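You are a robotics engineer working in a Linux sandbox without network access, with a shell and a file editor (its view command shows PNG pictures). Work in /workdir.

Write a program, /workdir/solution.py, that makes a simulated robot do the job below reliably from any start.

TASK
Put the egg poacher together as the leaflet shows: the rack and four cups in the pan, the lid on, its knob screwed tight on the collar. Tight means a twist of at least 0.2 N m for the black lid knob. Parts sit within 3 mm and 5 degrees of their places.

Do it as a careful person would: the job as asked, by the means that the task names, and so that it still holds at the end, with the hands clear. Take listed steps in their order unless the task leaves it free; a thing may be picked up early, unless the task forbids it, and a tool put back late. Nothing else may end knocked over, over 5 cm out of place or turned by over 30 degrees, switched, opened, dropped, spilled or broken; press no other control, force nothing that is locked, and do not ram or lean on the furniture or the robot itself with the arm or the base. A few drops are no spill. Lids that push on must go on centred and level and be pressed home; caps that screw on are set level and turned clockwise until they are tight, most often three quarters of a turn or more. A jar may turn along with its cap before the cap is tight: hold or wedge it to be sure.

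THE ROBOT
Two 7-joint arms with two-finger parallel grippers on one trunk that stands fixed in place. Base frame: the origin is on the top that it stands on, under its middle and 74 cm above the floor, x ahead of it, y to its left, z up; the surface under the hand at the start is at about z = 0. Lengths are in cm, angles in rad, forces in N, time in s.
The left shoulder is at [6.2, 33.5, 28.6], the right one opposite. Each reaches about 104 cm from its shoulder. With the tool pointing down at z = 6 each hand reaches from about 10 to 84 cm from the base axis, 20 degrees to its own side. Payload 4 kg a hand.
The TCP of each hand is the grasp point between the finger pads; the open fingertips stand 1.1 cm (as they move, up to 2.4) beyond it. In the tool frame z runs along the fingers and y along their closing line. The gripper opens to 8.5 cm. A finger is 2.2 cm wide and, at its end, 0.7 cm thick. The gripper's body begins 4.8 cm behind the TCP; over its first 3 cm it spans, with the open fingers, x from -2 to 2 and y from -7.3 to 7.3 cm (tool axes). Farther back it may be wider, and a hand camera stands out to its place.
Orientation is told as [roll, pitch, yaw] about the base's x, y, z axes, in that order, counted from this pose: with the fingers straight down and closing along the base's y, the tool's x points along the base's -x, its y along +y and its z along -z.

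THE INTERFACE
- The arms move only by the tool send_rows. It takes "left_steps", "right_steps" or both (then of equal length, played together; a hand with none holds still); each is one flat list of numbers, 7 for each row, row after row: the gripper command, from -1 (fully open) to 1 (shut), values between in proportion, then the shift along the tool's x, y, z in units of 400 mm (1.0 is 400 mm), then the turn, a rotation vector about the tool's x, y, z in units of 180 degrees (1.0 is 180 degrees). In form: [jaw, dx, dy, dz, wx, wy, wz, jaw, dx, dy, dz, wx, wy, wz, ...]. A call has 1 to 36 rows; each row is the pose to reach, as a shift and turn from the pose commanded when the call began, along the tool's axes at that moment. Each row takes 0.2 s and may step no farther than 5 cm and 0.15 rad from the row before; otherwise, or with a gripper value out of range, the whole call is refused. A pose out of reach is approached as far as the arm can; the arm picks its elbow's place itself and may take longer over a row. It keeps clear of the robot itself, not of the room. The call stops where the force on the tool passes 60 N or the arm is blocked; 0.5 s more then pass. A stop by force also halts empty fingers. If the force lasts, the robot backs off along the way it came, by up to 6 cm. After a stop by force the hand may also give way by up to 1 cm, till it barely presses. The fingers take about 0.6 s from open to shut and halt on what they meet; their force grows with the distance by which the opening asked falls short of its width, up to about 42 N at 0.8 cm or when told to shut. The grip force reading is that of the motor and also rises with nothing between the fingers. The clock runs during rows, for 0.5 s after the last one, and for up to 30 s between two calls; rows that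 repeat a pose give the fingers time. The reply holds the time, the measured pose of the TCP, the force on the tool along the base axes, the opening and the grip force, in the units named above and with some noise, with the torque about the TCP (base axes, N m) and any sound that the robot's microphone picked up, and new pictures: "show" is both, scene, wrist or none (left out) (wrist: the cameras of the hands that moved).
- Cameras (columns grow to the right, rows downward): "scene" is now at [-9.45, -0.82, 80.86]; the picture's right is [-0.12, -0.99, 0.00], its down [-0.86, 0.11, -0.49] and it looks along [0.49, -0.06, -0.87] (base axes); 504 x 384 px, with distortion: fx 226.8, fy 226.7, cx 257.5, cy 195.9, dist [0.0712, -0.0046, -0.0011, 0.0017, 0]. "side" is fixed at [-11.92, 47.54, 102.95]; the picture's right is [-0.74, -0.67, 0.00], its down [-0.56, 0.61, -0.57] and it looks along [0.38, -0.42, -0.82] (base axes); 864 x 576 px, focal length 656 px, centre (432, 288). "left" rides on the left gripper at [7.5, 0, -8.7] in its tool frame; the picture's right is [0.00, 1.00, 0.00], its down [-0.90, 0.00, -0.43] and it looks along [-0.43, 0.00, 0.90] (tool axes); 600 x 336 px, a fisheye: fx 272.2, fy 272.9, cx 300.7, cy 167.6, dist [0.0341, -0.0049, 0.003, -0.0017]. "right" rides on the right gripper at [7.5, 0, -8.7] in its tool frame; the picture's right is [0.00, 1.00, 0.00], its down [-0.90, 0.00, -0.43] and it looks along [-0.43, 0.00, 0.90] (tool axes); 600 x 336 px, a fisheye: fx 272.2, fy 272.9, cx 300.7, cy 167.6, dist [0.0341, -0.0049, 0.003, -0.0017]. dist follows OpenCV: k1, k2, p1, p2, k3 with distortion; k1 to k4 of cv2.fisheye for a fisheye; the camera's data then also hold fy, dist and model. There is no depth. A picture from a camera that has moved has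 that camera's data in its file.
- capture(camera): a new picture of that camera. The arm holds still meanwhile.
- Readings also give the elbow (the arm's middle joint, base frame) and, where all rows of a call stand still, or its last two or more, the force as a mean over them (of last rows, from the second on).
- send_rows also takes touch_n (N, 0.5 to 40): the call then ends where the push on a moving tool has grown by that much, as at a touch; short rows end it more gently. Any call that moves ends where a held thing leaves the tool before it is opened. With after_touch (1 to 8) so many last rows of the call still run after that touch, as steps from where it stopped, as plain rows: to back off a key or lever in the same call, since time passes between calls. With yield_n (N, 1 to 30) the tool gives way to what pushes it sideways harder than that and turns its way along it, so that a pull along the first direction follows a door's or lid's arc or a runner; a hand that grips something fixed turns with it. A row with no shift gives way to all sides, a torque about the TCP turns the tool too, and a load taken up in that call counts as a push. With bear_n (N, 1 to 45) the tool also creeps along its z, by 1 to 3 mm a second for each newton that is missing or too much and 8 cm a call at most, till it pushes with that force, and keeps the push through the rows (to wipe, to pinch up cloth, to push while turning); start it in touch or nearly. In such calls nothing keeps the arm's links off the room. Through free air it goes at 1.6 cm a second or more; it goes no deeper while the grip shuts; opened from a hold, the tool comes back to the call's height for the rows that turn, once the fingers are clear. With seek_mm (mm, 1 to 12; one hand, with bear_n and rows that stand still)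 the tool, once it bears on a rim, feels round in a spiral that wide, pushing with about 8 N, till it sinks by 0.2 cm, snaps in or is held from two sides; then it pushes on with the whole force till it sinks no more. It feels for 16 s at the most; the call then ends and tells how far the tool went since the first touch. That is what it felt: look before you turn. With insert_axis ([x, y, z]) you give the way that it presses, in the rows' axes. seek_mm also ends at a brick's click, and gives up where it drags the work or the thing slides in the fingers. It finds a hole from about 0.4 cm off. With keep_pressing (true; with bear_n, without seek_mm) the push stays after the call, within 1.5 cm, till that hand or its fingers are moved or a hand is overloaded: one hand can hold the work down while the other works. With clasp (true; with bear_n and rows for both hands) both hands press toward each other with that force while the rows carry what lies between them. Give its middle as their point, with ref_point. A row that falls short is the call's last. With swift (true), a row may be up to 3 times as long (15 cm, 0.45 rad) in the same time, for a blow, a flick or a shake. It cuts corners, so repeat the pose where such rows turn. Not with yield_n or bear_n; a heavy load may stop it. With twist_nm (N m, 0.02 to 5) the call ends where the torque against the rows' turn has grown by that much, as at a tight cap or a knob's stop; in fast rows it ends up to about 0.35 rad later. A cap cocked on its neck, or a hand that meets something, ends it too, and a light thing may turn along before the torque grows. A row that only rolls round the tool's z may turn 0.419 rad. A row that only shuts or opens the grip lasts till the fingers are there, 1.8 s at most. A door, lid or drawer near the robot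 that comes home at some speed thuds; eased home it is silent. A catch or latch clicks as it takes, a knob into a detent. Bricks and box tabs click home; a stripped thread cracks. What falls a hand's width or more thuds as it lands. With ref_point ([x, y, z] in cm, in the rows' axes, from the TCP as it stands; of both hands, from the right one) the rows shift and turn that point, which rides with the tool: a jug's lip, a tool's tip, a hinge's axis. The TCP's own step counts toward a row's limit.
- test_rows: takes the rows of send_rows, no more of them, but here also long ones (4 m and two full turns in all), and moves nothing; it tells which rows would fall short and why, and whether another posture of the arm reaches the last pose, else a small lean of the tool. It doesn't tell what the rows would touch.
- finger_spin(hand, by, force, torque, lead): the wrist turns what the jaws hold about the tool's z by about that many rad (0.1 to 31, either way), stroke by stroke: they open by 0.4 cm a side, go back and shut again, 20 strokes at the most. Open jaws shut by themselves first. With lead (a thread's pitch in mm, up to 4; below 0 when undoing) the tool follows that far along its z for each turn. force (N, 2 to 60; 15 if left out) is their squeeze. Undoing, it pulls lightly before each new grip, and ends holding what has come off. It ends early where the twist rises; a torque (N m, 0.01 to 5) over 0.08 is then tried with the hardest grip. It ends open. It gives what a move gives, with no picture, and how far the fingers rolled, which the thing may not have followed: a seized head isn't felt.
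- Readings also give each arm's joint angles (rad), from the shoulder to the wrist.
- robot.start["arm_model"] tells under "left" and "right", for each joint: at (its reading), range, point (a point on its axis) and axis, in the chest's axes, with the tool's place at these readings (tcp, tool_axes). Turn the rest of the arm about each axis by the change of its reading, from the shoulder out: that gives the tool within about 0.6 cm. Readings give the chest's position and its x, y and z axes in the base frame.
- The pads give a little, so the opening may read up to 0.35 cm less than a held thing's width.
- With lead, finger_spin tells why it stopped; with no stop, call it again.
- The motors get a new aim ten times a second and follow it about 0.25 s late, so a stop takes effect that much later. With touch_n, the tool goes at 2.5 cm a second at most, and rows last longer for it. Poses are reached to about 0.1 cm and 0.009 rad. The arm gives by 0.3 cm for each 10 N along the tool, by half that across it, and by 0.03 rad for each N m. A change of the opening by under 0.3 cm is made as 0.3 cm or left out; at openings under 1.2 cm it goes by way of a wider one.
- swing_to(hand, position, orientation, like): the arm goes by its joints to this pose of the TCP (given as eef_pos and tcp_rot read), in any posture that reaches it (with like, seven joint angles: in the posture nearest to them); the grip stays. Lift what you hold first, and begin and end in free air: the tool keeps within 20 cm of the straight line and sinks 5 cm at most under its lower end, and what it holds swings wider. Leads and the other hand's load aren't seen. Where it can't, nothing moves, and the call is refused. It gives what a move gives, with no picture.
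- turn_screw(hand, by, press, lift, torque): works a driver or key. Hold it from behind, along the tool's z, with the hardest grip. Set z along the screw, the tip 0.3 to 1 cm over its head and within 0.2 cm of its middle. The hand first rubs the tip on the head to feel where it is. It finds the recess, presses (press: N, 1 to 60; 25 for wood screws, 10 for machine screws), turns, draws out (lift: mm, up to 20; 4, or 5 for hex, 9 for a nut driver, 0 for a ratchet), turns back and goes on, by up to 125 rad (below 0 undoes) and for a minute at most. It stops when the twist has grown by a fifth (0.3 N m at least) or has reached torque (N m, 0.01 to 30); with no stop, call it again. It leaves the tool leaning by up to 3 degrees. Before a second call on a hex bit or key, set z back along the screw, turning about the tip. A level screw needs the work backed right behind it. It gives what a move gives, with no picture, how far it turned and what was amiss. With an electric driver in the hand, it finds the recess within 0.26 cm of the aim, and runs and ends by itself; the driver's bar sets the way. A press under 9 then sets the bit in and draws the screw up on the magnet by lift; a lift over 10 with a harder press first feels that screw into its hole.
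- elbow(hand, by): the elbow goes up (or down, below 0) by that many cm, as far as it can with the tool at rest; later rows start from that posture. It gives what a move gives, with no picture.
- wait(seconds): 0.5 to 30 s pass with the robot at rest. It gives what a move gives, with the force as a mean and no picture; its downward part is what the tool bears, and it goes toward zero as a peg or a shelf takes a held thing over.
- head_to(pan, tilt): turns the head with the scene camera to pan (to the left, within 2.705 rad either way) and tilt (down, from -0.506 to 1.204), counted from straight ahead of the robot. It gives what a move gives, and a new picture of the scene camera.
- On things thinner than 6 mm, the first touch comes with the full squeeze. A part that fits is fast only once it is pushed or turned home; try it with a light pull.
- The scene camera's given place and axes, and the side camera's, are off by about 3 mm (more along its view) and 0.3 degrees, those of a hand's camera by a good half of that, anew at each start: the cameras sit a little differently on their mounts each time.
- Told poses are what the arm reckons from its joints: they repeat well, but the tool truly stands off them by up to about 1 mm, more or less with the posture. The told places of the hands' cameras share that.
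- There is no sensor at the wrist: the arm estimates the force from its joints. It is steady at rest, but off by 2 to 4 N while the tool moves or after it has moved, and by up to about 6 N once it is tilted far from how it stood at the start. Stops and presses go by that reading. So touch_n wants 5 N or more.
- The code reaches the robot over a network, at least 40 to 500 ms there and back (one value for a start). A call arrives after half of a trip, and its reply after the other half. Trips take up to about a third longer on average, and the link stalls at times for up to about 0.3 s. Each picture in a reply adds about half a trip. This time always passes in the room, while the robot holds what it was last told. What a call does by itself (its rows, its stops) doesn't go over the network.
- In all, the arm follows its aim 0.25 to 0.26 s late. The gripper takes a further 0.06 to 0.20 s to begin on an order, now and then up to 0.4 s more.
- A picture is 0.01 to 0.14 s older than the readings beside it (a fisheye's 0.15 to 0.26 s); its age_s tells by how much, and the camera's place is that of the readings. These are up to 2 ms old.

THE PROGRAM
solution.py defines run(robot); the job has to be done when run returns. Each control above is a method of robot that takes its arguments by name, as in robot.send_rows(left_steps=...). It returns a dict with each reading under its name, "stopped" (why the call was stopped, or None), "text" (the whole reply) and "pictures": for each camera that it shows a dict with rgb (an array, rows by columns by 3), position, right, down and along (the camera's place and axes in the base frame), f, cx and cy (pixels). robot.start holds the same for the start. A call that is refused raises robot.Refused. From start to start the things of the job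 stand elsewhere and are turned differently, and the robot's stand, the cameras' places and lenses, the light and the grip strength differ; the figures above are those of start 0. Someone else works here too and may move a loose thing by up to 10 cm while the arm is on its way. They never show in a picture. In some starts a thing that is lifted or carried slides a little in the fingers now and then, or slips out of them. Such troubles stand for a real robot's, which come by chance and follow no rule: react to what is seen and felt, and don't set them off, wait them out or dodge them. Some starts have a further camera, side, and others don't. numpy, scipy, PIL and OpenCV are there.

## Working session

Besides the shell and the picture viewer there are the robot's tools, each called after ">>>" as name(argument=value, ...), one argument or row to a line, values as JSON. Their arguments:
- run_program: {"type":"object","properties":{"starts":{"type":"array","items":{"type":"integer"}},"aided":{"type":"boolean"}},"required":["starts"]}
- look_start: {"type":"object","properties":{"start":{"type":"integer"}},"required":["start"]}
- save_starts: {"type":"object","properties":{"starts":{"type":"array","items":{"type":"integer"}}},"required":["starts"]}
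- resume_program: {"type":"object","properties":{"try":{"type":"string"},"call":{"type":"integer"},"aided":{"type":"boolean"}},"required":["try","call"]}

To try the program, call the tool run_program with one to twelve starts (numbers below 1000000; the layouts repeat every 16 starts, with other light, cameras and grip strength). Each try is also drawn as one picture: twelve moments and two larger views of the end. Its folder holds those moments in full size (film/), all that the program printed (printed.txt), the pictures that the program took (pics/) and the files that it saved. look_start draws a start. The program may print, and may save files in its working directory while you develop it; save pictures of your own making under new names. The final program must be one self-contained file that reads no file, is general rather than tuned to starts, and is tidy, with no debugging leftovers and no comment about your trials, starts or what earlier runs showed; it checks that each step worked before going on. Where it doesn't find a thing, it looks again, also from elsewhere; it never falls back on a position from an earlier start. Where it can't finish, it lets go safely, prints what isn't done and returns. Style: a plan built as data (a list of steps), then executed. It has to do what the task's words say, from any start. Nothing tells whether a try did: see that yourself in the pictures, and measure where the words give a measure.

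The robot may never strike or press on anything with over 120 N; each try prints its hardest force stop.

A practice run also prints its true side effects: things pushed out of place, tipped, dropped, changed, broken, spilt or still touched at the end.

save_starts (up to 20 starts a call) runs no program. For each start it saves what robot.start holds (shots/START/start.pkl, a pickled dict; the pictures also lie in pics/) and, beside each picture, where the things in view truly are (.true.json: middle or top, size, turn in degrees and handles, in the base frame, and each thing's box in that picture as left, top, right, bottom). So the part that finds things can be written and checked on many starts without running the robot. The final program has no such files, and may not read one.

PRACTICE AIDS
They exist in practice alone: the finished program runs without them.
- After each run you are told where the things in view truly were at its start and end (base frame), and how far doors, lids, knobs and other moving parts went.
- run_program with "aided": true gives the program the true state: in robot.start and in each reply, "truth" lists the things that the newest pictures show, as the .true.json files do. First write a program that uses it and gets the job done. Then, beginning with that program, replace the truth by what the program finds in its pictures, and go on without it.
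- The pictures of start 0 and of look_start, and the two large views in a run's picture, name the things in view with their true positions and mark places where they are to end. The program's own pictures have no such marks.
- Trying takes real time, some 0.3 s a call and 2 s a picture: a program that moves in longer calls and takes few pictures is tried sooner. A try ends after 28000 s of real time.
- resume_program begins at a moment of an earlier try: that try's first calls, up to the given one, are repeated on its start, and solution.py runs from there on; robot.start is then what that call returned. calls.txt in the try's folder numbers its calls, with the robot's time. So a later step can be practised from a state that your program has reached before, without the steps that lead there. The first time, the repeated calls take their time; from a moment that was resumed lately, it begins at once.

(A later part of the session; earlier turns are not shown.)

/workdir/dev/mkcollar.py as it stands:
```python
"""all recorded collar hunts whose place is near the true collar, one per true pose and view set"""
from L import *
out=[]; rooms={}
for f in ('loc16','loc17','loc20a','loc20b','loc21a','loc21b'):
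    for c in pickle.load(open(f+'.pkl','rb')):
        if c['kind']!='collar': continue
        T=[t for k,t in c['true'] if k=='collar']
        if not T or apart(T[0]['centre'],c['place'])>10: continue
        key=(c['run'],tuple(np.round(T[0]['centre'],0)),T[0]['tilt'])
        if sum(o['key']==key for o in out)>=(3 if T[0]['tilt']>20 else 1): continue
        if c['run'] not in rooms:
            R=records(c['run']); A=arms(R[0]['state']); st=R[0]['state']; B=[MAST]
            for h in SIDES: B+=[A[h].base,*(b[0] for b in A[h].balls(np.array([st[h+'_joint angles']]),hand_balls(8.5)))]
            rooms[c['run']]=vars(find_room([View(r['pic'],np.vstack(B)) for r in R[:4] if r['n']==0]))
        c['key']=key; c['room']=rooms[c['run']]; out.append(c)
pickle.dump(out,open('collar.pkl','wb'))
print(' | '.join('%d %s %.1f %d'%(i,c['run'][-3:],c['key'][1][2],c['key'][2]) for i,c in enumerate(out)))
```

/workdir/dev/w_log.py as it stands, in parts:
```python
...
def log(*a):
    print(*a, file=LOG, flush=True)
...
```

>>> run_program(
  starts=[140,141,142,143,144,145,146,147,148,149,150,151],
  aided=true,
)

```text
start 140: the program ran to its end; ended at 1200 s after 558 calls; force stops 0; side effects: none; picture: runs/022_start140/film.png
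truly, at the start (base frame, cm): poacher pan middle [35.4, 9.4, 2.8], turned -90.0 degrees; poacher rack middle [43.4, 36.9, 1.4], turned -70.0 degrees; poaching cup middle [9.2, 22.0, 2.3], turned 23.0 degrees; poaching cup middle [17.1, 37.5, 2.3], turned 179.0 degrees; poaching cup middle [28.0, 42.8, 2.3], turned -60.0 degrees; poaching cup middle [14.5, 0.9, 2.3], turned 173.0 degrees; glass poacher lid middle [43.2, -20.7, 3.3], turned -83.0 degrees; steel lid collar middle [15.5, -13.2, 0.5], turned 62.0 degrees; black lid knob middle [12.1, -22.1, 1.4], turned -100.0 degrees; egg poacher leaflet middle [66.8, 9.4, 13.3], turned -90.0 degrees
truly, at the end (base frame, cm): poacher pan middle [35.4, 9.4, 2.8], turned -90.0 degrees; poacher rack middle [35.4, 9.3, 5.8], turned -90.0 degrees; poaching cup middle [31.6, 5.5, 4.4], turned -135.0 degrees; poaching cup middle [39.2, 13.2, 4.4], turned 45.0 degrees; poaching cup middle [39.2, 5.6, 4.4], turned -45.0 degrees; poaching cup middle [31.7, 13.2, 4.4], turned 135.0 degrees; glass poacher lid middle [35.3, 9.3, 8.2], turned 8.0 degrees; steel lid collar middle [35.4, 9.3, 9.8], turned -90.0 degrees; black lid knob middle [35.3, 9.3, 12.0], turned 137.0 degrees
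set cup 2 into the rack: the cup is not where it was
put the collar on the lid's stud: the collar slipped out of the fingers
put the collar on the lid's stud: the collar slipped out of the fingers
put the knob on the stud: the knob slipped out of the fingers
The egg poacher is put together.
real s 2455 sim 1196.7

start 141: the program ran to its end; ended at 1169 s after 412 calls; force stops 0; side effects: none; picture: runs/022_start141/film.png
truly, at the start (base frame, cm): poacher pan middle [38.2, -1.0, 2.8], turned -175.0 degrees; poacher rack middle [43.4, 26.9, 1.4], turned -70.0 degrees; poaching cup middle [16.9, 8.5, 2.3], turned 13.0 degrees; poaching cup middle [23.7, 31.3, 2.3], turned 41.0 degrees; poaching cup middle [38.7, 49.6, 2.3], turned 16.0 degrees; poaching cup middle [23.0, -25.6, 2.3], turned -98.0 degrees; glass poacher lid middle [42.8, -26.5, 3.3], turned -80.0 degrees; steel lid collar middle [25.0, -34.8, 0.5], turned -105.0 degrees; black lid knob middle [17.7, -35.5, 1.4], turned 36.0 degrees; egg poacher leaflet middle [66.8, -0.6, 13.3], turned -90.0 degrees
truly, at the end (base frame, cm): poacher pan middle [38.2, -1.0, 2.8], turned -175.0 degrees; poacher rack middle [38.3, -1.0, 5.8], turned -85.0 degrees; poaching cup middle [41.8, 3.1, 4.4], turned 50.0 degrees; poaching cup middle [34.1, 2.5, 4.4], turned 139.0 degrees; poaching cup middle [42.3, -4.5, 4.4], turned -41.0 degrees; poaching cup middle [34.8, -5.1, 4.4], turned -130.0 degrees; glass poacher lid middle [38.2, -1.0, 8.2], turned -15.0 degrees; steel lid collar middle [53.6, -0.6, 0.5], turned -42.0 degrees; black lid knob middle [17.7, -35.5, 1.4], turned 36.0 degrees
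set the rack into the pan: the rack has been moved
put the collar on the lid's stud: the collar slipped out of the fingers
put the collar on the lid's stud: the fingers met something on their way to the collar
put the collar on the lid's stud: the fingers met something on their way to the collar
put the collar on the lid's stud: the fingers met something on their way to the collar
put the collar on the lid's stud: the fingers met something on their way to the collar
put the collar on the lid's stud: the fingers met something on their way to the collar
put the collar on the lid's stud: the fingers met something on their way to the collar
put the collar on the lid's stud: the fingers met something on their way to the collar
put the collar on the lid's stud: the fingers met something on their way to the collar
put the collar on the lid's stud: the fingers met something on their way to the collar
put the collar on the lid's stud: the fingers met something on their way to the collar
put the collar on the lid's stud: the fingers met something on their way to the collar
Not done: put the collar on the lid's stud; put the knob on the stud
real s 2447 sim 1117.6

start 142: the program ran to its end; ended at 1138 s after 506 calls; force stops 0; side effects: none; picture: runs/022_start142/film.png
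truly, at the start (base frame, cm): poacher pan middle [39.0, -21.6, 2.8], turned 178.0 degrees; poacher rack middle [39.4, 3.9, 1.4], turned -94.0 degrees; poaching cup middle [12.2, -16.0, 2.3], turned -34.0 degrees; poaching cup middle [13.7, 4.7, 2.3], turned 57.0 degrees; poaching cup middle [15.1, 20.4, 2.3], turned -138.0 degrees; poaching cup middle [18.4, -40.0, 2.3], turned -18.0 degrees; glass poacher lid middle [39.3, -47.9, 3.3], turned -91.0 degrees; steel lid collar middle [16.6, -64.5, 0.5], turned -24.0 degrees; black lid knob middle [32.7, -64.5, 1.4], turned -137.0 degrees; egg poacher leaflet middle [65.7, -18.9, 13.3], turned -87.0 degrees
truly, at the end (base frame, cm): poacher pan middle [39.0, -21.6, 2.8], turned 178.0 degrees; poacher rack middle [39.0, -21.6, 5.8], turned -92.0 degrees; poaching cup middle [35.1, -25.3, 4.4], turned -137.0 degrees; poaching cup middle [42.9, -17.8, 4.4], turned 44.0 degrees; poaching cup middle [42.8, -25.5, 4.4], turned -47.0 degrees; poaching cup middle [35.5, -17.7, 4.4], turned 133.0 degrees; glass poacher lid middle [39.0, -21.4, 8.2], turned 13.0 degrees; steel lid collar middle [39.0, -21.4, 9.8], turned -113.0 degrees; black lid knob middle [39.0, -21.4, 12.0], turned -127.0 degrees
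put the collar on the lid's stud: the collar slipped out of the fingers
put the collar on the lid's stud: the collar slipped out of the fingers
put the knob on the stud: the knob slipped out of the fingers
The egg poacher is put together.
real s 2206 sim 1129.7

start 143: the program ran to its end; ended at 2957 s after 884 calls; force stops 0; side effects: poacher lid is still touched; picture: runs/022_start143/film.png
truly, at the start (base frame, cm): poacher pan middle [36.3, -10.0, 2.8], turned -2.0 degrees; poacher rack middle [55.9, 23.2, 1.4], turned 93.0 degrees; poaching cup middle [34.9, 7.5, 2.3], turned -8.0 degrees; poaching cup middle [17.2, 8.0, 2.3], turned 6.0 degrees; poaching cup middle [11.3, 21.8, 2.3], turned -48.0 degrees; poaching cup middle [13.5, -21.7, 2.3], turned 67.0 degrees; glass poacher lid middle [44.7, -40.8, 3.3], turned -90.0 degrees; steel lid collar middle [29.0, -48.0, 0.5], turned -41.0 degrees; black lid knob middle [29.0, -41.3, 1.4], turned -164.0 degrees; egg poacher leaflet middle [66.8, -10.6, 13.3], turned -90.0 degrees
truly, at the end (base frame, cm): poacher pan middle [35.2, -10.0, 2.8], turned -1.0 degrees; poacher rack middle [35.2, -10.0, 5.8], turned 89.0 degrees; poaching cup middle [38.9, -13.9, 4.4], turned -46.0 degrees; poaching cup middle [39.2, -6.2, 4.4], turned 44.0 degrees; poaching cup middle [31.4, -13.8, 4.4], turned -136.0 degrees; poaching cup middle [31.5, -6.1, 4.4], turned 135.0 degrees; glass poacher lid middle [32.0, -32.8, 63.4], turned -81.0 degrees; steel lid collar middle [48.0, -11.9, 0.5], turned -106.0 degrees; black lid knob middle [29.0, -41.3, 1.4], turned -164.0 degrees
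put the collar on the lid's stud: the collar slipped out of the fingers
put the collar on the lid's stud: the collar slipped out of the fingers
put the collar on the lid's stud: the fingers did not close on the collar
put the collar on the lid's stud: no arm can get there
put the collar on the lid's stud: the fingers did not close on the collar
put the collar on the lid's stud: the fingers met something on their way to the collar
put the collar on the lid's stud: the fingers did not close on the collar
put the collar on the lid's stud: the fingers met something on their way to the collar
put the collar on the lid's stud: the fingers did not close on the collar
put the collar on the lid's stud: the fingers did not close on the collar
put the collar on the lid's stud: the fingers did not close on the collar
put the collar on the lid's stud: the fingers did not close on the collar
Not done: put the collar on the lid's stud; put the knob on the stud
real s 5000 sim 2909.0

start 144: the program ran to its end; ended at 961 s after 446 calls; force stops 0; side effects: none; picture: runs/022_start144/film.png
truly, at the start (base frame, cm): poacher pan middle [38.8, -15.4, 2.8], turned 89.0 degrees; poacher rack middle [46.3, 29.9, 1.4], turned 144.0 degrees; poaching cup middle [39.5, 6.2, 2.3], turned 22.0 degrees; poaching cup middle [11.2, 9.3, 2.3], turned 80.0 degrees; poaching cup middle [18.5, 24.5, 2.3], turned 46.0 degrees; poaching cup middle [11.2, -17.4, 2.3], turned 110.0 degrees; glass poacher lid middle [52.2, -46.9, 3.3], turned -74.0 degrees; steel lid collar middle [16.5, -30.0, 0.5], turned -70.0 degrees; black lid knob middle [29.8, -38.3, 1.4], turned 166.0 degrees; egg poacher leaflet middle [65.6, -10.1, 13.3], turned -88.0 degrees
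truly, at the end (base frame, cm): poacher pan middle [38.8, -15.4, 2.8], turned 89.0 degrees; poacher rack middle [38.8, -15.4, 5.8], turned 90.0 degrees; poaching cup middle [42.6, -19.2, 4.4], turned -46.0 degrees; poaching cup middle [35.1, -11.5, 4.4], turned 135.0 degrees; poaching cup middle [42.7, -11.7, 4.4], turned 43.0 degrees; poaching cup middle [35.1, -19.1, 4.4], turned -135.0 degrees; glass poacher lid middle [38.9, -15.4, 8.2], turned -88.0 degrees; steel lid collar middle [38.9, -15.3, 9.8], turned -97.0 degrees; black lid knob middle [38.9, -15.4, 12.0], turned -136.0 degrees
put the collar on the lid's stud: the collar slipped out of the fingers
put the collar on the lid's stud: the collar slipped out of the fingers
put the knob on the stud: the knob slipped out of the fingers
The egg poacher is put together.
real s 2024 sim 957.1

start 145: the program ran to its end; ended at 987 s after 381 calls; force stops 0; side effects: none; picture: runs/022_start145/film.png
truly, at the start (base frame, cm): poacher pan middle [35.4, -20.6, 2.8], turned -90.0 degrees; poacher rack middle [42.6, 6.8, 1.4], turned -81.0 degrees; poaching cup middle [8.4, -12.0, 2.3], turned 35.0 degrees; poaching cup middle [24.5, 9.9, 2.3], turned -99.0 degrees; poaching cup middle [14.6, 22.8, 2.3], turned 0.0 degrees; poaching cup middle [18.9, -10.5, 2.3], turned -93.0 degrees; glass poacher lid middle [43.7, -51.3, 3.3], turned -86.0 degrees; steel lid collar middle [28.5, -38.9, 0.5], turned 169.0 degrees; black lid knob middle [13.9, -28.5, 1.4], turned -114.0 degrees; egg poacher leaflet middle [66.8, -20.6, 13.3], turned -90.0 degrees
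truly, at the end (base frame, cm): poacher pan middle [35.4, -20.6, 2.8], turned -90.0 degrees; poacher rack middle [35.5, -20.7, 5.8], turned 180.0 degrees; poaching cup middle [39.4, -17.1, 4.4], turned 43.0 degrees; poaching cup middle [39.4, -24.4, 4.4], turned -45.0 degrees; poaching cup middle [31.7, -16.8, 4.4], turned 135.0 degrees; poaching cup middle [31.7, -24.5, 4.4], turned -136.0 degrees; glass poacher lid middle [35.5, -20.7, 8.2], turned 33.0 degrees; steel lid collar middle [8.2, -26.6, 0.5], turned -146.0 degrees; black lid knob middle [13.9, -28.5, 1.4], turned -114.0 degrees
put the collar on the lid's stud: the collar slipped out of the fingers
put the collar on the lid's stud: the collar slipped out of the fingers
put the collar on the lid's stud: no arm can get there
put the collar on the lid's stud: no arm can get there
put the collar on the lid's stud: no arm can get there
put the collar on the lid's stud: no arm can get there
put the collar on the lid's stud: no arm can get there
put the collar on the lid's stud: no arm can get there
put the collar on the lid's stud: no arm can get there
put the collar on the lid's stud: no arm can get there
put the collar on the lid's stud: no arm can get there
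put the collar on the lid's stud: no arm can get there
Not done: put the collar on the lid's stud; put the knob on the stud
real s 2215 sim 954.2

start 146: the program ran to its end; ended at 1833 s after 611 calls; force stops 0; side effects: none; picture: runs/022_start146/film.png
truly, at the start (base frame, cm): poacher pan middle [39.9, -9.7, 2.8], turned -178.0 degrees; poacher rack middle [44.4, 13.9, 1.4], turned -90.0 degrees; poaching cup middle [15.8, -2.0, 2.3], turned 6.0 degrees; poaching cup middle [7.6, 15.8, 2.3], turned 51.0 degrees; poaching cup middle [27.2, 31.2, 2.3], turned -17.0 degrees; poaching cup middle [26.7, -31.1, 2.3], turned -6.0 degrees; glass poacher lid middle [44.6, -42.6, 3.3], turned -92.0 degrees; steel lid collar middle [16.8, -38.7, 0.5], turned 94.0 degrees; black lid knob middle [16.3, -27.8, 1.4], turned -69.0 degrees; egg poacher leaflet middle [66.8, -10.6, 13.3], turned -90.0 degrees
truly, at the end (base frame, cm): poacher pan middle [40.4, -11.4, 2.8], turned -173.0 degrees; poacher rack middle [40.3, -11.4, 5.8], turned -173.0 degrees; poaching cup middle [36.9, -15.5, 4.4], turned -128.0 degrees; poaching cup middle [36.2, -8.0, 4.4], turned 142.0 degrees; poaching cup middle [44.6, -14.6, 4.4], turned -38.0 degrees; poaching cup middle [43.6, -7.3, 4.4], turned 52.0 degrees; glass poacher lid middle [40.4, -11.7, 8.2], turned -101.0 degrees; steel lid collar middle [54.8, -8.5, 0.5], turned -173.0 degrees; black lid knob middle [16.3, -27.8, 1.4], turned -69.0 degrees
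put the collar on the lid's stud: the collar slipped out of the fingers
put the collar on the lid's stud: the fingers did not close on the collar
put the collar on the lid's stud: the fingers met something on their way to the collar
put the collar on the lid's stud: the fingers met something on their way to the collar
put the collar on the lid's stud: no arm can get there
put the collar on the lid's stud: the fingers met something on their way to the collar
put the collar on the lid's stud: the fingers met something on their way to the collar
put the collar on the lid's stud: the fingers met something on their way to the collar
put the collar on the lid's stud: the fingers met something on their way to the collar
put the collar on the lid's stud: the fingers met something on their way to the collar
put the collar on the lid's stud: the fingers met something on their way to the collar
put the collar on the lid's stud: the fingers met something on their way to the collar
Not done: put the collar on the lid's stud; put the knob on the stud
real s 3410 sim 1777.4

start 147: the program ran to its end; ended at 1143 s after 419 calls; force stops 0; side effects: none; picture: runs/022_start147/film.png
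truly, at the start (base frame, cm): poacher pan middle [38.0, -16.7, 2.8], turned -178.0 degrees; poacher rack middle [43.6, 10.9, 1.4], turned -79.0 degrees; poaching cup middle [24.3, 2.3, 2.3], turned 2.0 degrees; poaching cup middle [14.7, 15.7, 2.3], turned -105.0 degrees; poaching cup middle [16.5, 27.7, 2.3], turned -65.0 degrees; poaching cup middle [14.5, -19.2, 2.3], turned -77.0 degrees; glass poacher lid middle [43.0, -43.4, 3.3], turned -95.0 degrees; steel lid collar middle [32.2, -60.1, 0.5], turned -128.0 degrees; black lid knob middle [19.1, -52.1, 1.4], turned -104.0 degrees; egg poacher leaflet middle [66.8, -15.6, 13.3], turned -90.0 degrees
truly, at the end (base frame, cm): poacher pan middle [37.9, -16.8, 2.8], turned -178.0 degrees; poacher rack middle [38.0, -16.8, 5.8], turned -88.0 degrees; poaching cup middle [41.9, -20.4, 4.4], turned -43.0 degrees; poaching cup middle [34.4, -20.7, 4.4], turned -133.0 degrees; poaching cup middle [41.6, -12.8, 4.4], turned 47.0 degrees; poaching cup middle [34.0, -13.1, 4.4], turned 137.0 degrees; glass poacher lid middle [38.0, -16.7, 8.2], turned -93.0 degrees; steel lid collar middle [53.3, -16.0, 0.5], turned -27.0 degrees; black lid knob middle [19.1, -52.1, 1.4], turned -104.0 degrees
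put the collar on the lid's stud: the collar slipped out of the fingers
put the collar on the lid's stud: the fingers met something on their way to the collar
put the collar on the lid's stud: the fingers met something on their way to the collar
put the collar on the lid's stud: the fingers met something on their way to the collar
put the collar on the lid's stud: the fingers met something on their way to the collar
put the collar on the lid's stud: the fingers met something on their way to the collar
put the collar on the lid's stud: the fingers met something on their way to the collar
put the collar on the lid's stud: the fingers met something on their way to the collar
put the collar on the lid's stud: the fingers met something on their way to the collar
put the collar on the lid's stud: the fingers met something on their way to the collar
put the collar on the lid's stud: the fingers met something on their way to the collar
put the collar on the lid's stud: the fingers met something on their way to the collar
Not done: put the collar on the lid's stud; put the knob on the stud
real s 2361 sim 1089.0

start 148: the program ran to its end; ended at 928 s after 427 calls; force stops 0; side effects: none; picture: runs/022_start148/film.png
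truly, at the start (base frame, cm): poacher pan middle [35.4, 9.4, 2.8], turned -90.0 degrees; poacher rack middle [43.4, 36.9, 1.4], turned -70.0 degrees; poaching cup middle [15.6, 22.4, 2.3], turned -7.0 degrees; poaching cup middle [21.5, 38.2, 2.3], turned 54.0 degrees; poaching cup middle [15.9, 57.4, 2.3], turned -65.0 degrees; poaching cup middle [17.4, -1.5, 2.3], turned -31.0 degrees; glass poacher lid middle [47.9, -30.6, 3.3], turned -151.0 degrees; steel lid collar middle [16.6, -14.0, 0.5], turned 17.0 degrees; black lid knob middle [29.4, -25.0, 1.4], turned 51.0 degrees; egg poacher leaflet middle [66.8, 9.4, 13.3], turned -90.0 degrees
truly, at the end (base frame, cm): poacher pan middle [35.4, 9.4, 2.8], turned -90.0 degrees; poacher rack middle [35.4, 9.4, 5.8], turned -90.0 degrees; poaching cup middle [31.5, 5.6, 4.4], turned -134.0 degrees; poaching cup middle [31.5, 13.2, 4.4], turned 135.0 degrees; poaching cup middle [39.2, 5.7, 4.4], turned -45.0 degrees; poaching cup middle [39.2, 13.2, 4.4], turned 45.0 degrees; glass poacher lid middle [35.5, 9.5, 8.2], turned -16.0 degrees; steel lid collar middle [35.6, 9.5, 9.8], turned -27.0 degrees; black lid knob middle [35.5, 9.5, 12.0], turned 56.0 degrees
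set the rack into the pan: the rack has been moved
put the collar on the lid's stud: the collar slipped out of the fingers
put the collar on the lid's stud: the collar slipped out of the fingers
put the knob on the stud: the knob slipped out of the fingers
The egg poacher is put together.
real s 1836 sim 923.8

start 149: the program ran to its end; ended at 1029 s after 465 calls; force stops 0; side effects: none; picture: runs/022_start149/film.png
truly, at the start (base frame, cm): poacher pan middle [38.9, 9.6, 2.8], turned -89.0 degrees; poacher rack middle [44.9, 46.1, 1.4], turned 177.0 degrees; poaching cup middle [8.5, 15.0, 2.3], turned 108.0 degrees; poaching cup middle [17.8, 35.8, 2.3], turned 118.0 degrees; poaching cup middle [26.4, 60.7, 2.3], turned 42.0 degrees; poaching cup middle [16.5, -2.2, 2.3], turned 145.0 degrees; glass poacher lid middle [38.0, -18.7, 3.3], turned -88.0 degrees; steel lid collar middle [21.7, -19.2, 0.5], turned -119.0 degrees; black lid knob middle [35.4, -34.4, 1.4], turned -108.0 degrees; egg poacher leaflet middle [66.6, 6.1, 13.3], turned -91.0 degrees
truly, at the end (base frame, cm): poacher pan middle [39.2, 9.7, 2.8], turned -94.0 degrees; poacher rack middle [39.2, 9.7, 5.8], turned 176.0 degrees; poaching cup middle [35.7, 13.8, 4.4], turned 130.0 degrees; poaching cup middle [42.7, 5.5, 4.4], turned -49.0 degrees; poaching cup middle [43.3, 13.1, 4.4], turned 40.0 degrees; poaching cup middle [35.1, 6.3, 4.4], turned -139.0 degrees; glass poacher lid middle [39.2, 9.6, 8.2], turned -82.0 degrees; steel lid collar middle [39.3, 9.6, 9.8], turned 177.0 degrees; black lid knob middle [39.2, 9.6, 12.0], turned 178.0 degrees
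put the collar on the lid's stud: the collar slipped out of the fingers
put the collar on the lid's stud: the collar slipped out of the fingers
put the knob on the stud: the knob slipped out of the fingers
The egg poacher is put together.
real s 1996 sim 1023.1

start 150: the program ran to its end; ended at 2273 s after 769 calls; force stops 0; side effects: none; picture: runs/022_start150/film.png
truly, at the start (base frame, cm): poacher pan middle [35.4, 4.4, 2.8], turned -90.0 degrees; poacher rack middle [43.4, 31.9, 1.4], turned -70.0 degrees; poaching cup middle [22.6, 24.5, 2.3], turned -9.0 degrees; poaching cup middle [16.1, 8.9, 2.3], turned 20.0 degrees; poaching cup middle [20.0, 38.0, 2.3], turned -162.0 degrees; poaching cup middle [9.7, -19.0, 2.3], turned -117.0 degrees; glass poacher lid middle [36.3, -37.3, 3.3], turned 167.0 degrees; steel lid collar middle [25.0, -15.7, 0.5], turned -9.0 degrees; black lid knob middle [10.9, 0.6, 1.4], turned 2.0 degrees; egg poacher leaflet middle [66.8, 4.4, 13.3], turned -90.0 degrees
truly, at the end (base frame, cm): poacher pan middle [35.4, 4.8, 2.8], turned -88.0 degrees; poacher rack middle [35.5, 4.8, 5.8], turned -88.0 degrees; poaching cup middle [39.1, 8.6, 4.4], turned 48.0 degrees; poaching cup middle [39.4, 1.2, 4.4], turned -42.0 degrees; poaching cup middle [31.5, 8.4, 4.4], turned 137.0 degrees; poaching cup middle [31.8, 0.7, 4.4], turned -133.0 degrees; glass poacher lid middle [35.3, 4.7, 8.2], turned 168.0 degrees; steel lid collar middle [35.3, 4.7, 9.8], turned 78.0 degrees; black lid knob middle [35.3, 4.7, 12.0], turned -106.0 degrees
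put the collar on the lid's stud: the collar slipped out of the fingers
put the collar on the lid's stud: the collar slipped out of the fingers
put the collar on the lid's stud: the collar slipped out of the fingers
put the collar on the lid's stud: the fingers did not close on the collar
put the collar on the lid's stud: the fingers met something on their way to the collar
put the collar on the lid's stud: the fingers did not close on the collar
put the collar on the lid's stud: the collar slipped out of the fingers
put the knob on the stud: the knob slipped out of the fingers
The egg poacher is put together.
real s 3737 sim 2266.8

start 151: the program ran to its end; ended at 1035 s after 411 calls; force stops 0; side effects: none; picture: runs/022_start151/film.png
truly, at the start (base frame, cm): poacher pan middle [30.4, -0.6, 2.8], turned -90.0 degrees; poacher rack middle [39.2, 30.5, 1.4], turned -78.0 degrees; poaching cup middle [11.7, -6.5, 2.3], turned -156.0 degrees; poaching cup middle [21.0, 19.8, 2.3], turned 29.0 degrees; poaching cup middle [19.6, 36.4, 2.3], turned -3.0 degrees; poaching cup middle [12.9, -20.1, 2.3], turned 133.0 degrees; glass poacher lid middle [37.8, -30.7, 3.3], turned -91.0 degrees; steel lid collar middle [19.0, -37.6, 0.5], turned -96.0 degrees; black lid knob middle [23.2, -19.0, 1.4], turned -20.0 degrees; egg poacher leaflet middle [61.8, -0.6, 13.3], turned -90.0 degrees
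truly, at the end (base frame, cm): poacher pan middle [30.4, -0.6, 2.8], turned -90.0 degrees; poacher rack middle [30.4, -0.6, 5.8], turned -90.0 degrees; poaching cup middle [26.6, -4.5, 4.4], turned -135.0 degrees; poaching cup middle [34.2, -4.3, 4.4], turned -45.0 degrees; poaching cup middle [34.2, 3.3, 4.4], turned 45.0 degrees; poaching cup middle [26.7, 3.3, 4.4], turned 135.0 degrees; glass poacher lid middle [30.5, -0.4, 8.2], turned -91.0 degrees; steel lid collar middle [30.5, -0.5, 9.8], turned 11.0 degrees; black lid knob middle [30.5, -0.4, 12.0], turned -162.0 degrees
put the collar on the lid's stud: the collar slipped out of the fingers
put the collar on the lid's stud: the collar slipped out of the fingers
put the knob on the stud: the knob slipped out of the fingers
The egg poacher is put together.
real s 1858 sim 1025.8
```

```bash
cd /workdir/runs && cat > ../dev/t64.py <<'EOF'
import sys,re,numpy as np
for d in sys.argv[1:]:
    L=open(d+'/log.txt').read().split('\n'); pan=None; out=[]; last=None
    for l in L:
        m=re.match(r'    track pan true \[(.*?)\]',l)
        if m and pan is None: pan=np.array(m[1].split(),float)
        m=re.match(r'    locate (collar|knob).*support (\S+) mid \[(.*?)\].*true \(\[(.*?)\], (\d+)',l)
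        if m:
            t=np.array(m[4].split(','),float); mid=np.array(m[3].split(),float)
            s='%s r%.1f(%.0f,%.0f) z%.0f t%s'%(m[1][0],np.linalg.norm((t-pan)[:2]),*(t-pan)[:2],t[2],m[5])
            if s!=last: out.append('\n   '+s+':'); last=s
            out.append(m[2][1:] if np.linalg.norm(mid-t)<.7 else '-')
        m=re.match(r'    took (collar|knob).*lean (\S+)',l)
        if m and last: out.append('TOOK%s'%m[2])
        if 'SETBACK' in l and last: out.append('['+{'not close':'nc','met some':'met','no arm':'noarm','slipped':'drop'}.get(next((k for k in('not close','met some','no arm','slipped') if k in l),''),l[14:40])+']')
    print(d[-3:],' '.join(out)[:900])
EOF
python3 ../dev/t64.py 022_*
```

```text
140 
   c r20.8(3,-21) z0 t180: - .00 TOOK1.02 [it found no way there; not] 
   c r25.9(5,-26) z0 t0: .00 TOOK0.01 [drop] 
   c r25.7(20,17) z0 t0: - .96 TOOK0.15 TOOK0.15 [drop] 
   k r27.7(-2,28) z1 t180: - .00 TOOK0.87 
   k r23.9(-1,-24) z2 t67: .95 TOOK0.60 
   k r24.6(1,-25) z1 t0: .00 TOOK0.01
141 
   c r15.4(15,0) z0 t180: .88 [met] .91 [met] .94 [met] .90 [met] .94 [met] .87 [met] .95 [met] .94 [met] .97 [met] .94 [met] .95 [met]
142 
   c r19.9(-20,4) z0 t180: - .00 TOOK0.87 
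   c r32.2(-8,31) z0 t0: .00 TOOK0.00 [drop] 
   c r23.6(-15,-18) z0 t0: - .00 TOOK0.15 TOOK0.01 [drop] 
   k r24.7(-24,6) z1 t180: - .00 TOOK0.87 
   k r33.3(2,33) z2 t67: .97 TOOK0.46 
   k r33.8(3,34) z1 t0: .00 TOOK0.00
143 
   c r16.4(-16,-0) z0 t0: .85 TOOK0.01 [drop] 
   c r11.9(12,-2) z0 t180: - - [nc] - - [noarm] - - - - - - - - - - [nc] - - - [met] - - - [nc] - - - [met] - - - - - - - [nc] - - [nc] - - - [nc] - - - - [nc]
144 
   c r22.8(2,-23) z0 t0: - .00 TOOK0.00 [drop] 
   c r15.1(15,2) z0 t180: .88 TOOK0.15 
   c r21.8(-16,15) z0 t180: .00 TOOK1.02 [it found no way there; not] 
   c r21.8(-13,17) z0 t0: .00 TOOK0.01 TOOK0.15 [drop] 
   k r14.5(-1,-14) z1 t0: .79 TOOK0.87 
   k r23.6(-15,18) z1 t0: .00 TOOK0.01
145 
   c r17.8(3,18) z0 t0: .96 TOOK0.01 [drop] 
   c r27.9(-27,-6) z0 t180: - .94 [noarm] .93 [noarm] .93 [noarm] .93 [noarm] .93 [noarm] .94 [noarm] .94 [noarm] .93 [noarm] .93 [noarm] .93 [noarm]
146 
   c r14.9(15,1) z0 t0: - - - [nc] [the lid is not where it wa] - .89 [met] .83 [met] - - - - - - - - [noarm] - .85 [met] .87 [met] - [met] - .89 [met] .83 [met] .87 [met] .91 [met]
147 
   c r15.3(15,1) z0 t0: - [it found no way there; not] .94 [met] .88 [met] .94 [met] .89 [met] .93 [met] .89 [met] .94 [met] .96 [met] .96 [met] .94 [met] .94 [met]
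148 
   c r21.6(-12,18) z2 t90: - .79 TOOK0.63 
   c r24.8(4,-24) z0 t0: .00 TOOK0.00 [drop] 
   c r19.9(9,18) z0 t0: - .00 TOOK0.01 TOOK0.00 [drop] 
   k r19.1(2,-19) z1 t0: .99 TOOK0.00
149 
   c r20.2(2,-20) z0 t0: .00 TOOK0.00 [drop] 
   c r36.6(-3,36) z0 t180: - .00 TOOK0.87 
   c r25.2(-5,-25) z0 t0: .00 TOOK0.01 TOOK0.15 [drop] 
   k r28.1(1,-28) z2 t70: - .00 TOOK0.47 
   k r24.8(-3,-25) z1 t0: .00 TOOK0.01
150 
   c r23.0(-11,-20) z0 t0: .00 TOOK0.01 [drop] 
   c r16.3(9,-14) z0 t180: .00 TOOK1.01 [it found no way there; not] [drop] 
   c r13.5(9,-10) z2 t90: - .60 - [nc] - - - - - - [met] - - [nc] - .67 - [drop] 
   c r13.7(9,-10) z0 t180: .99 TOOK1.02 [it found no way there; not] 
   c r27.9(4,-28) z0 t0: .00 TOOK0.01 TOOK0.60 TOOK0.01 [drop] 
   k r24.7(-9,-23) z1 t180: - .00 TOOK0.87 
   k r26.6(4,-26) z2 t70: .00 TOOK0.49 
   k r25.8(4,-26) z1 t0: .99 TOOK0.00
151 
   c r18.5(-1,-18) z0 t0: .00 TOOK0.00 [drop] 
   c r30.7(-26,-17) z0 t180: - .00 TOOK1.02 
   c r26.6(6,26) z0 t0: .00 TOOK0.00 TOOK0.01 [drop] 
   k r19.4(-7,-18) z2 t96: .00 TOOK0.30 
   k r27.1(6,26) z1 t0: .00 TOOK0.01
```

```bash
cd /workdir/dev && export OMP_NUM_THREADS=1 OPENBLAS_NUM_THREADS=1 && sed -n 1,60p ../src/b_arm.py && python3 mkloc.py loc22.pkl 022_start141 022_start143 022_start145 022_start146 022_start147 022_start150 022_start144 && sed -i "s/'loc21b')/'loc21b','loc22')/" mkcollar.py && python3 mkcollar.py | tr '|' '\n' | tail -22 | paste -sd'|'; grep -B6 -m2 "met something" ../runs/022_start141/log.txt | cut -c1-190
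```

```text
# ---------------------------------------------------------------- the robot's shape and reach

WIDEST = 8.5
PAD_HALF = 1.1
PAD_THICKNESS = 0.7
CAMERA = Pose(np.array([7.5, 0.0, -8.7]), turn([0.0, -0.445, 0.0]) @ spin(np.pi / 2))
PARKED = np.array([0.0, -0.35, 0.0, 1.05, 0.0, 1.8, 0.0])
SWIVELS = (0.0, -0.3, 0.3, -0.65, 0.65, -1.0, 1.0)

# Bulk is told as balls: rows of x, y, z and radius.
MAST = np.array([[0, 0, 2.5, 5.7], [-9.5, 0, 84, 11]]
                + [[x, 0, 11, 3.7] for x in (-8, -4.5, -1, 2, 5)]
                + [[-0.25 * (z - 13), 0, z, 3.0] for z in range(16, 76, 4)])
PALM = np.array([[0, 0, -6.8, 2.8], [0, 0, -10, 4.1], [0, 0, -13.5, 4.1], [0, 0, -17, 4.1], [0, 0, -21, 4.1],
                 [0, 0, -25.5, 4.6], [0, -4.8, -7.3, 2.3], [0, 4.8, -7.3, 2.3], [-4.6, 0, -10.5, 3.0],
                 [5.0, -2.6, -15, 2.7], [5.0, 2.6, -15, 2.7], [7.8, 0, -9.8, 2.3]])
NOTHING = np.zeros((0, 4))


def tip_reach(opening):
    """How far the fingertips stand beyond the TCP."""
    return np.interp(opening, [1.5, 4.0, 5.5, 7.0, WIDEST], [2.44, 2.23, 2.01, 1.63, 1.09])


def hand_balls(opening):
    """The hand's bulk in its tool frame."""
    finger = [(-0.55, 0.35, 0.65, 0.7), (0.55, 0.35, 0.65, 0.7), (0, 0.5, 2.1, 1.25), (0, 0.9, 3.7, 1.5),
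              (0, 1.2, 5.6, 2.0)]
    return np.vstack([PALM, [[x, side * (opening / 2 + out), tip_reach(opening) - back, radius]
                             for side in (-1, 1) for x, out, back, radius in finger]])


def moved(balls, pose):
    centres = pose.place(balls[:, :3])
    return np.concatenate([centres, np.broadcast_to(balls[:, 3:], (*centres.shape[:-1], 1))], -1)


def bottom(balls):
    return (balls[..., 2] - balls[..., 3]).min(-1)


def angle_about(axis, a, b):
    return np.arctan2(dot(np.cross(a, b), axis), dot(a, b) - dot(a, axis) * dot(b, axis))


class Arm:
    """One arm's kinematics. Postures come in batches, one to a row."""

    def __init__(self, model, chest):
        self.zero = np.array(model["at"])
        self.limits = np.array(model["range"]) + [0.1, -0.1]
        self.points = chest.place(model["point"])
        self.axes = unit(np.array(model["axis"]) @ chest.axes.T)
        self.tool = chest @ Pose(np.array(model["tcp"]), Rotation.from_matrix(model["tool_axes"]).as_matrix().T)
        self.shoulder = np.array([*self.points[0, :2], self.points[1, 2]])
        self.base = np.array([[*self.shoulder[:2], z, 5.3] for z in (2, 7, 12, 17, 22)])
        self.lengths = np.linalg.norm(np.diff([*self.points[1::2], self.tool.at], axis=0), axis=1)

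    def forward(self, q):
        """The tool's pose, and a point on each joint's axis and its direction."""
127
 92 141 0.0 180 | 93 141 0.0 180 | 94 143 0.0 0 | 95 143 0.0 180 | 96 143 0.0 180 | 97 143 0.0 180 | 98 145 0.0 0 | 99 145 0.0 180 | 100 145 0.0 180 | 101 145 0.0 180 | 102 146 0.0 0 | 103 147 0.0 0 | 104 150 0.0 0 | 105 150 2.0 90 | 106 150 2.0 90 | 107 150 2.0 90 | 108 150 0.0 180 | 109 150 0.0 0 | 110 144 0.0 0 | 111 144 0.0 180 | 112 144 0.0 180 | 113 144 0.0 0
    locate collar near [47.76  0.98  0.  ] support 0.88 mid [53.65 -0.67  0.47] tilt/yaw [179.  70.] true ([53.6, -0.6, 0.5], 180, -42.0)
234 413.8 swing l 0.03  [53.84, -0.96, 17.08] [0.01, 0.145, -0.88] w 8.48 0.1 F [1.2, 0.6, -0.5] Mz 0.06  
235 415.0 send_ l 1  [53.84, -0.94, 17.06] [0.01, 0.145, -0.88] w 5.2 0.1 F [1.2, 0.6, -0.5] Mz 0.07  
236 419.1 send_ l 17 {'touch_n': 8.0} [54.35, -1.65, 9.01] [0.01, 0.157, -0.88] w 5.2 0.0 F [-0.1, -0.7, 1.2] Mz 0.23  
237 420.0 send_ l 1  [54.29, -1.61, 8.16] [0.016, 0.15, -0.878] w 5.2 0.1 F [-0.4, -2.1, 0.2] Mz 0.11  
238 422.1 send_ l 12 {'touch_n': 8.0} [54.08, -1.37, 6.29] [0.007, 0.148, -0.88] w 5.2 0.8 F [0.3, -0.4, 3.5] Mz 0.12 stopped in row 7 (left hand): the force on the tool changed by as much a
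!!!!! SETBACK the fingers met something on their way to the collar
--
252 491.0 swing r 0.01  [30.32, -32.88, 67.38] [0.002, 0.644, -3.142] w 8.53 0.0 F [0.4, -0.5, 2.4] Mz -0.14  
253 497.1 swing l 0.03  [53.58, -0.72, 16.87] [0.03, 0.0, 0.738] w 8.48 0.1 F [-0.6, 0.1, -1.0] Mz 0.23  
254 498.4 send_ l 1  [53.57, -0.72, 16.88] [0.03, 0.0, 0.74] w 5.2 0.0 F [-0.4, 0.0, -0.9] Mz 0.23  
255 502.2 send_ l 16 {'touch_n': 8.0} [53.76, -0.81, 9.32] [0.032, 0.0, 0.74] w 5.2 0.2 F [-0.1, -0.4, 0.6] Mz 0.24  
256 503.1 send_ l 1  [53.73, -0.91, 8.34] [0.03, 0.0, 0.738] w 5.2 0.0 F [-0.1, -0.8, 0.5] Mz 0.12  
257 505.2 send_ l 12 {'touch_n': 8.0} [53.64, -0.84, 6.41] [0.033, 0.0, 0.74] w 5.2 1.1 F [-0.7, -0.9, 0.9] Mz -0.02 stopped in row 7 (left hand): the force on the tool changed by as much as
!!!!! SETBACK the fingers met something on their way to the collar
```

```bash
cd /workdir; ls; cat build.sh; wc -l src/*.py; cat src/z_plan.py
```

```text
build.sh
dev
m0.png
m1.png
pics
runs
shots
solution.py
src
src_015
src_018
src_019
src_020
src_021
start0
#!/bin/sh
# usage: build.sh [extra files appended]
cd /workdir; cat src/[a-z]_*.py "$@" > solution.py; python3 -c "import ast;ast.parse(open('solution.py').read())"; wc -l solution.py
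  118 src/a_head.py
  123 src/b_arm.py
  149 src/c_room.py
  241 src/d_view.py
  199 src/e_parts.py
  312 src/f_find.py
  126 src/g_hand.py
  176 src/h_crew.py
  353 src/i_job.py
   42 src/z_plan.py
 1839 total
# ---------------------------------------------------------------- the plan

@dataclass(frozen=True)
class Step:
    what: str
    action: object
    arguments: tuple = ()
    attempts: int = 12


PLAN = [
    Step("find the pan and the parts", Job.survey),
    Step("set the rack into the pan", Job.add, ("rack",)),
    *(Step(f"set cup {number} into the rack", Job.add, ("cup", number)) for number in (1, 2, 3, 4)),
    Step("see that all four cups sit in the rack", Job.check_cups),
    Step("put the lid on", Job.cover),
    Step("put the collar on the lid's stud", Job.add, ("collar",)),
    Step("put the knob on the stud", Job.add, ("knob",)),
    Step("screw the knob tight", Job.tighten, attempts=3),
]
FINISH = Step("let go and take the hands away", Job.withdraw, attempts=3)


def carry_out(job, step):
    for attempt in range(step.attempts):
        try:
            if attempt:
                job.recover()
            step.action(job, attempt, *step.arguments)
            return True
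        except Setback as setback:
            print(f"{step.what}: {setback}")
    return False


def run(robot):
    job, to_do = Job(robot), list(PLAN)
    while to_do and carry_out(job, to_do[0]):
        to_do.pop(0)
    if not carry_out(job, FINISH):
        to_do.append(FINISH)
    print("Not done: " + "; ".join(step.what for step in to_do) if to_do else "The egg poacher is put together.")
```

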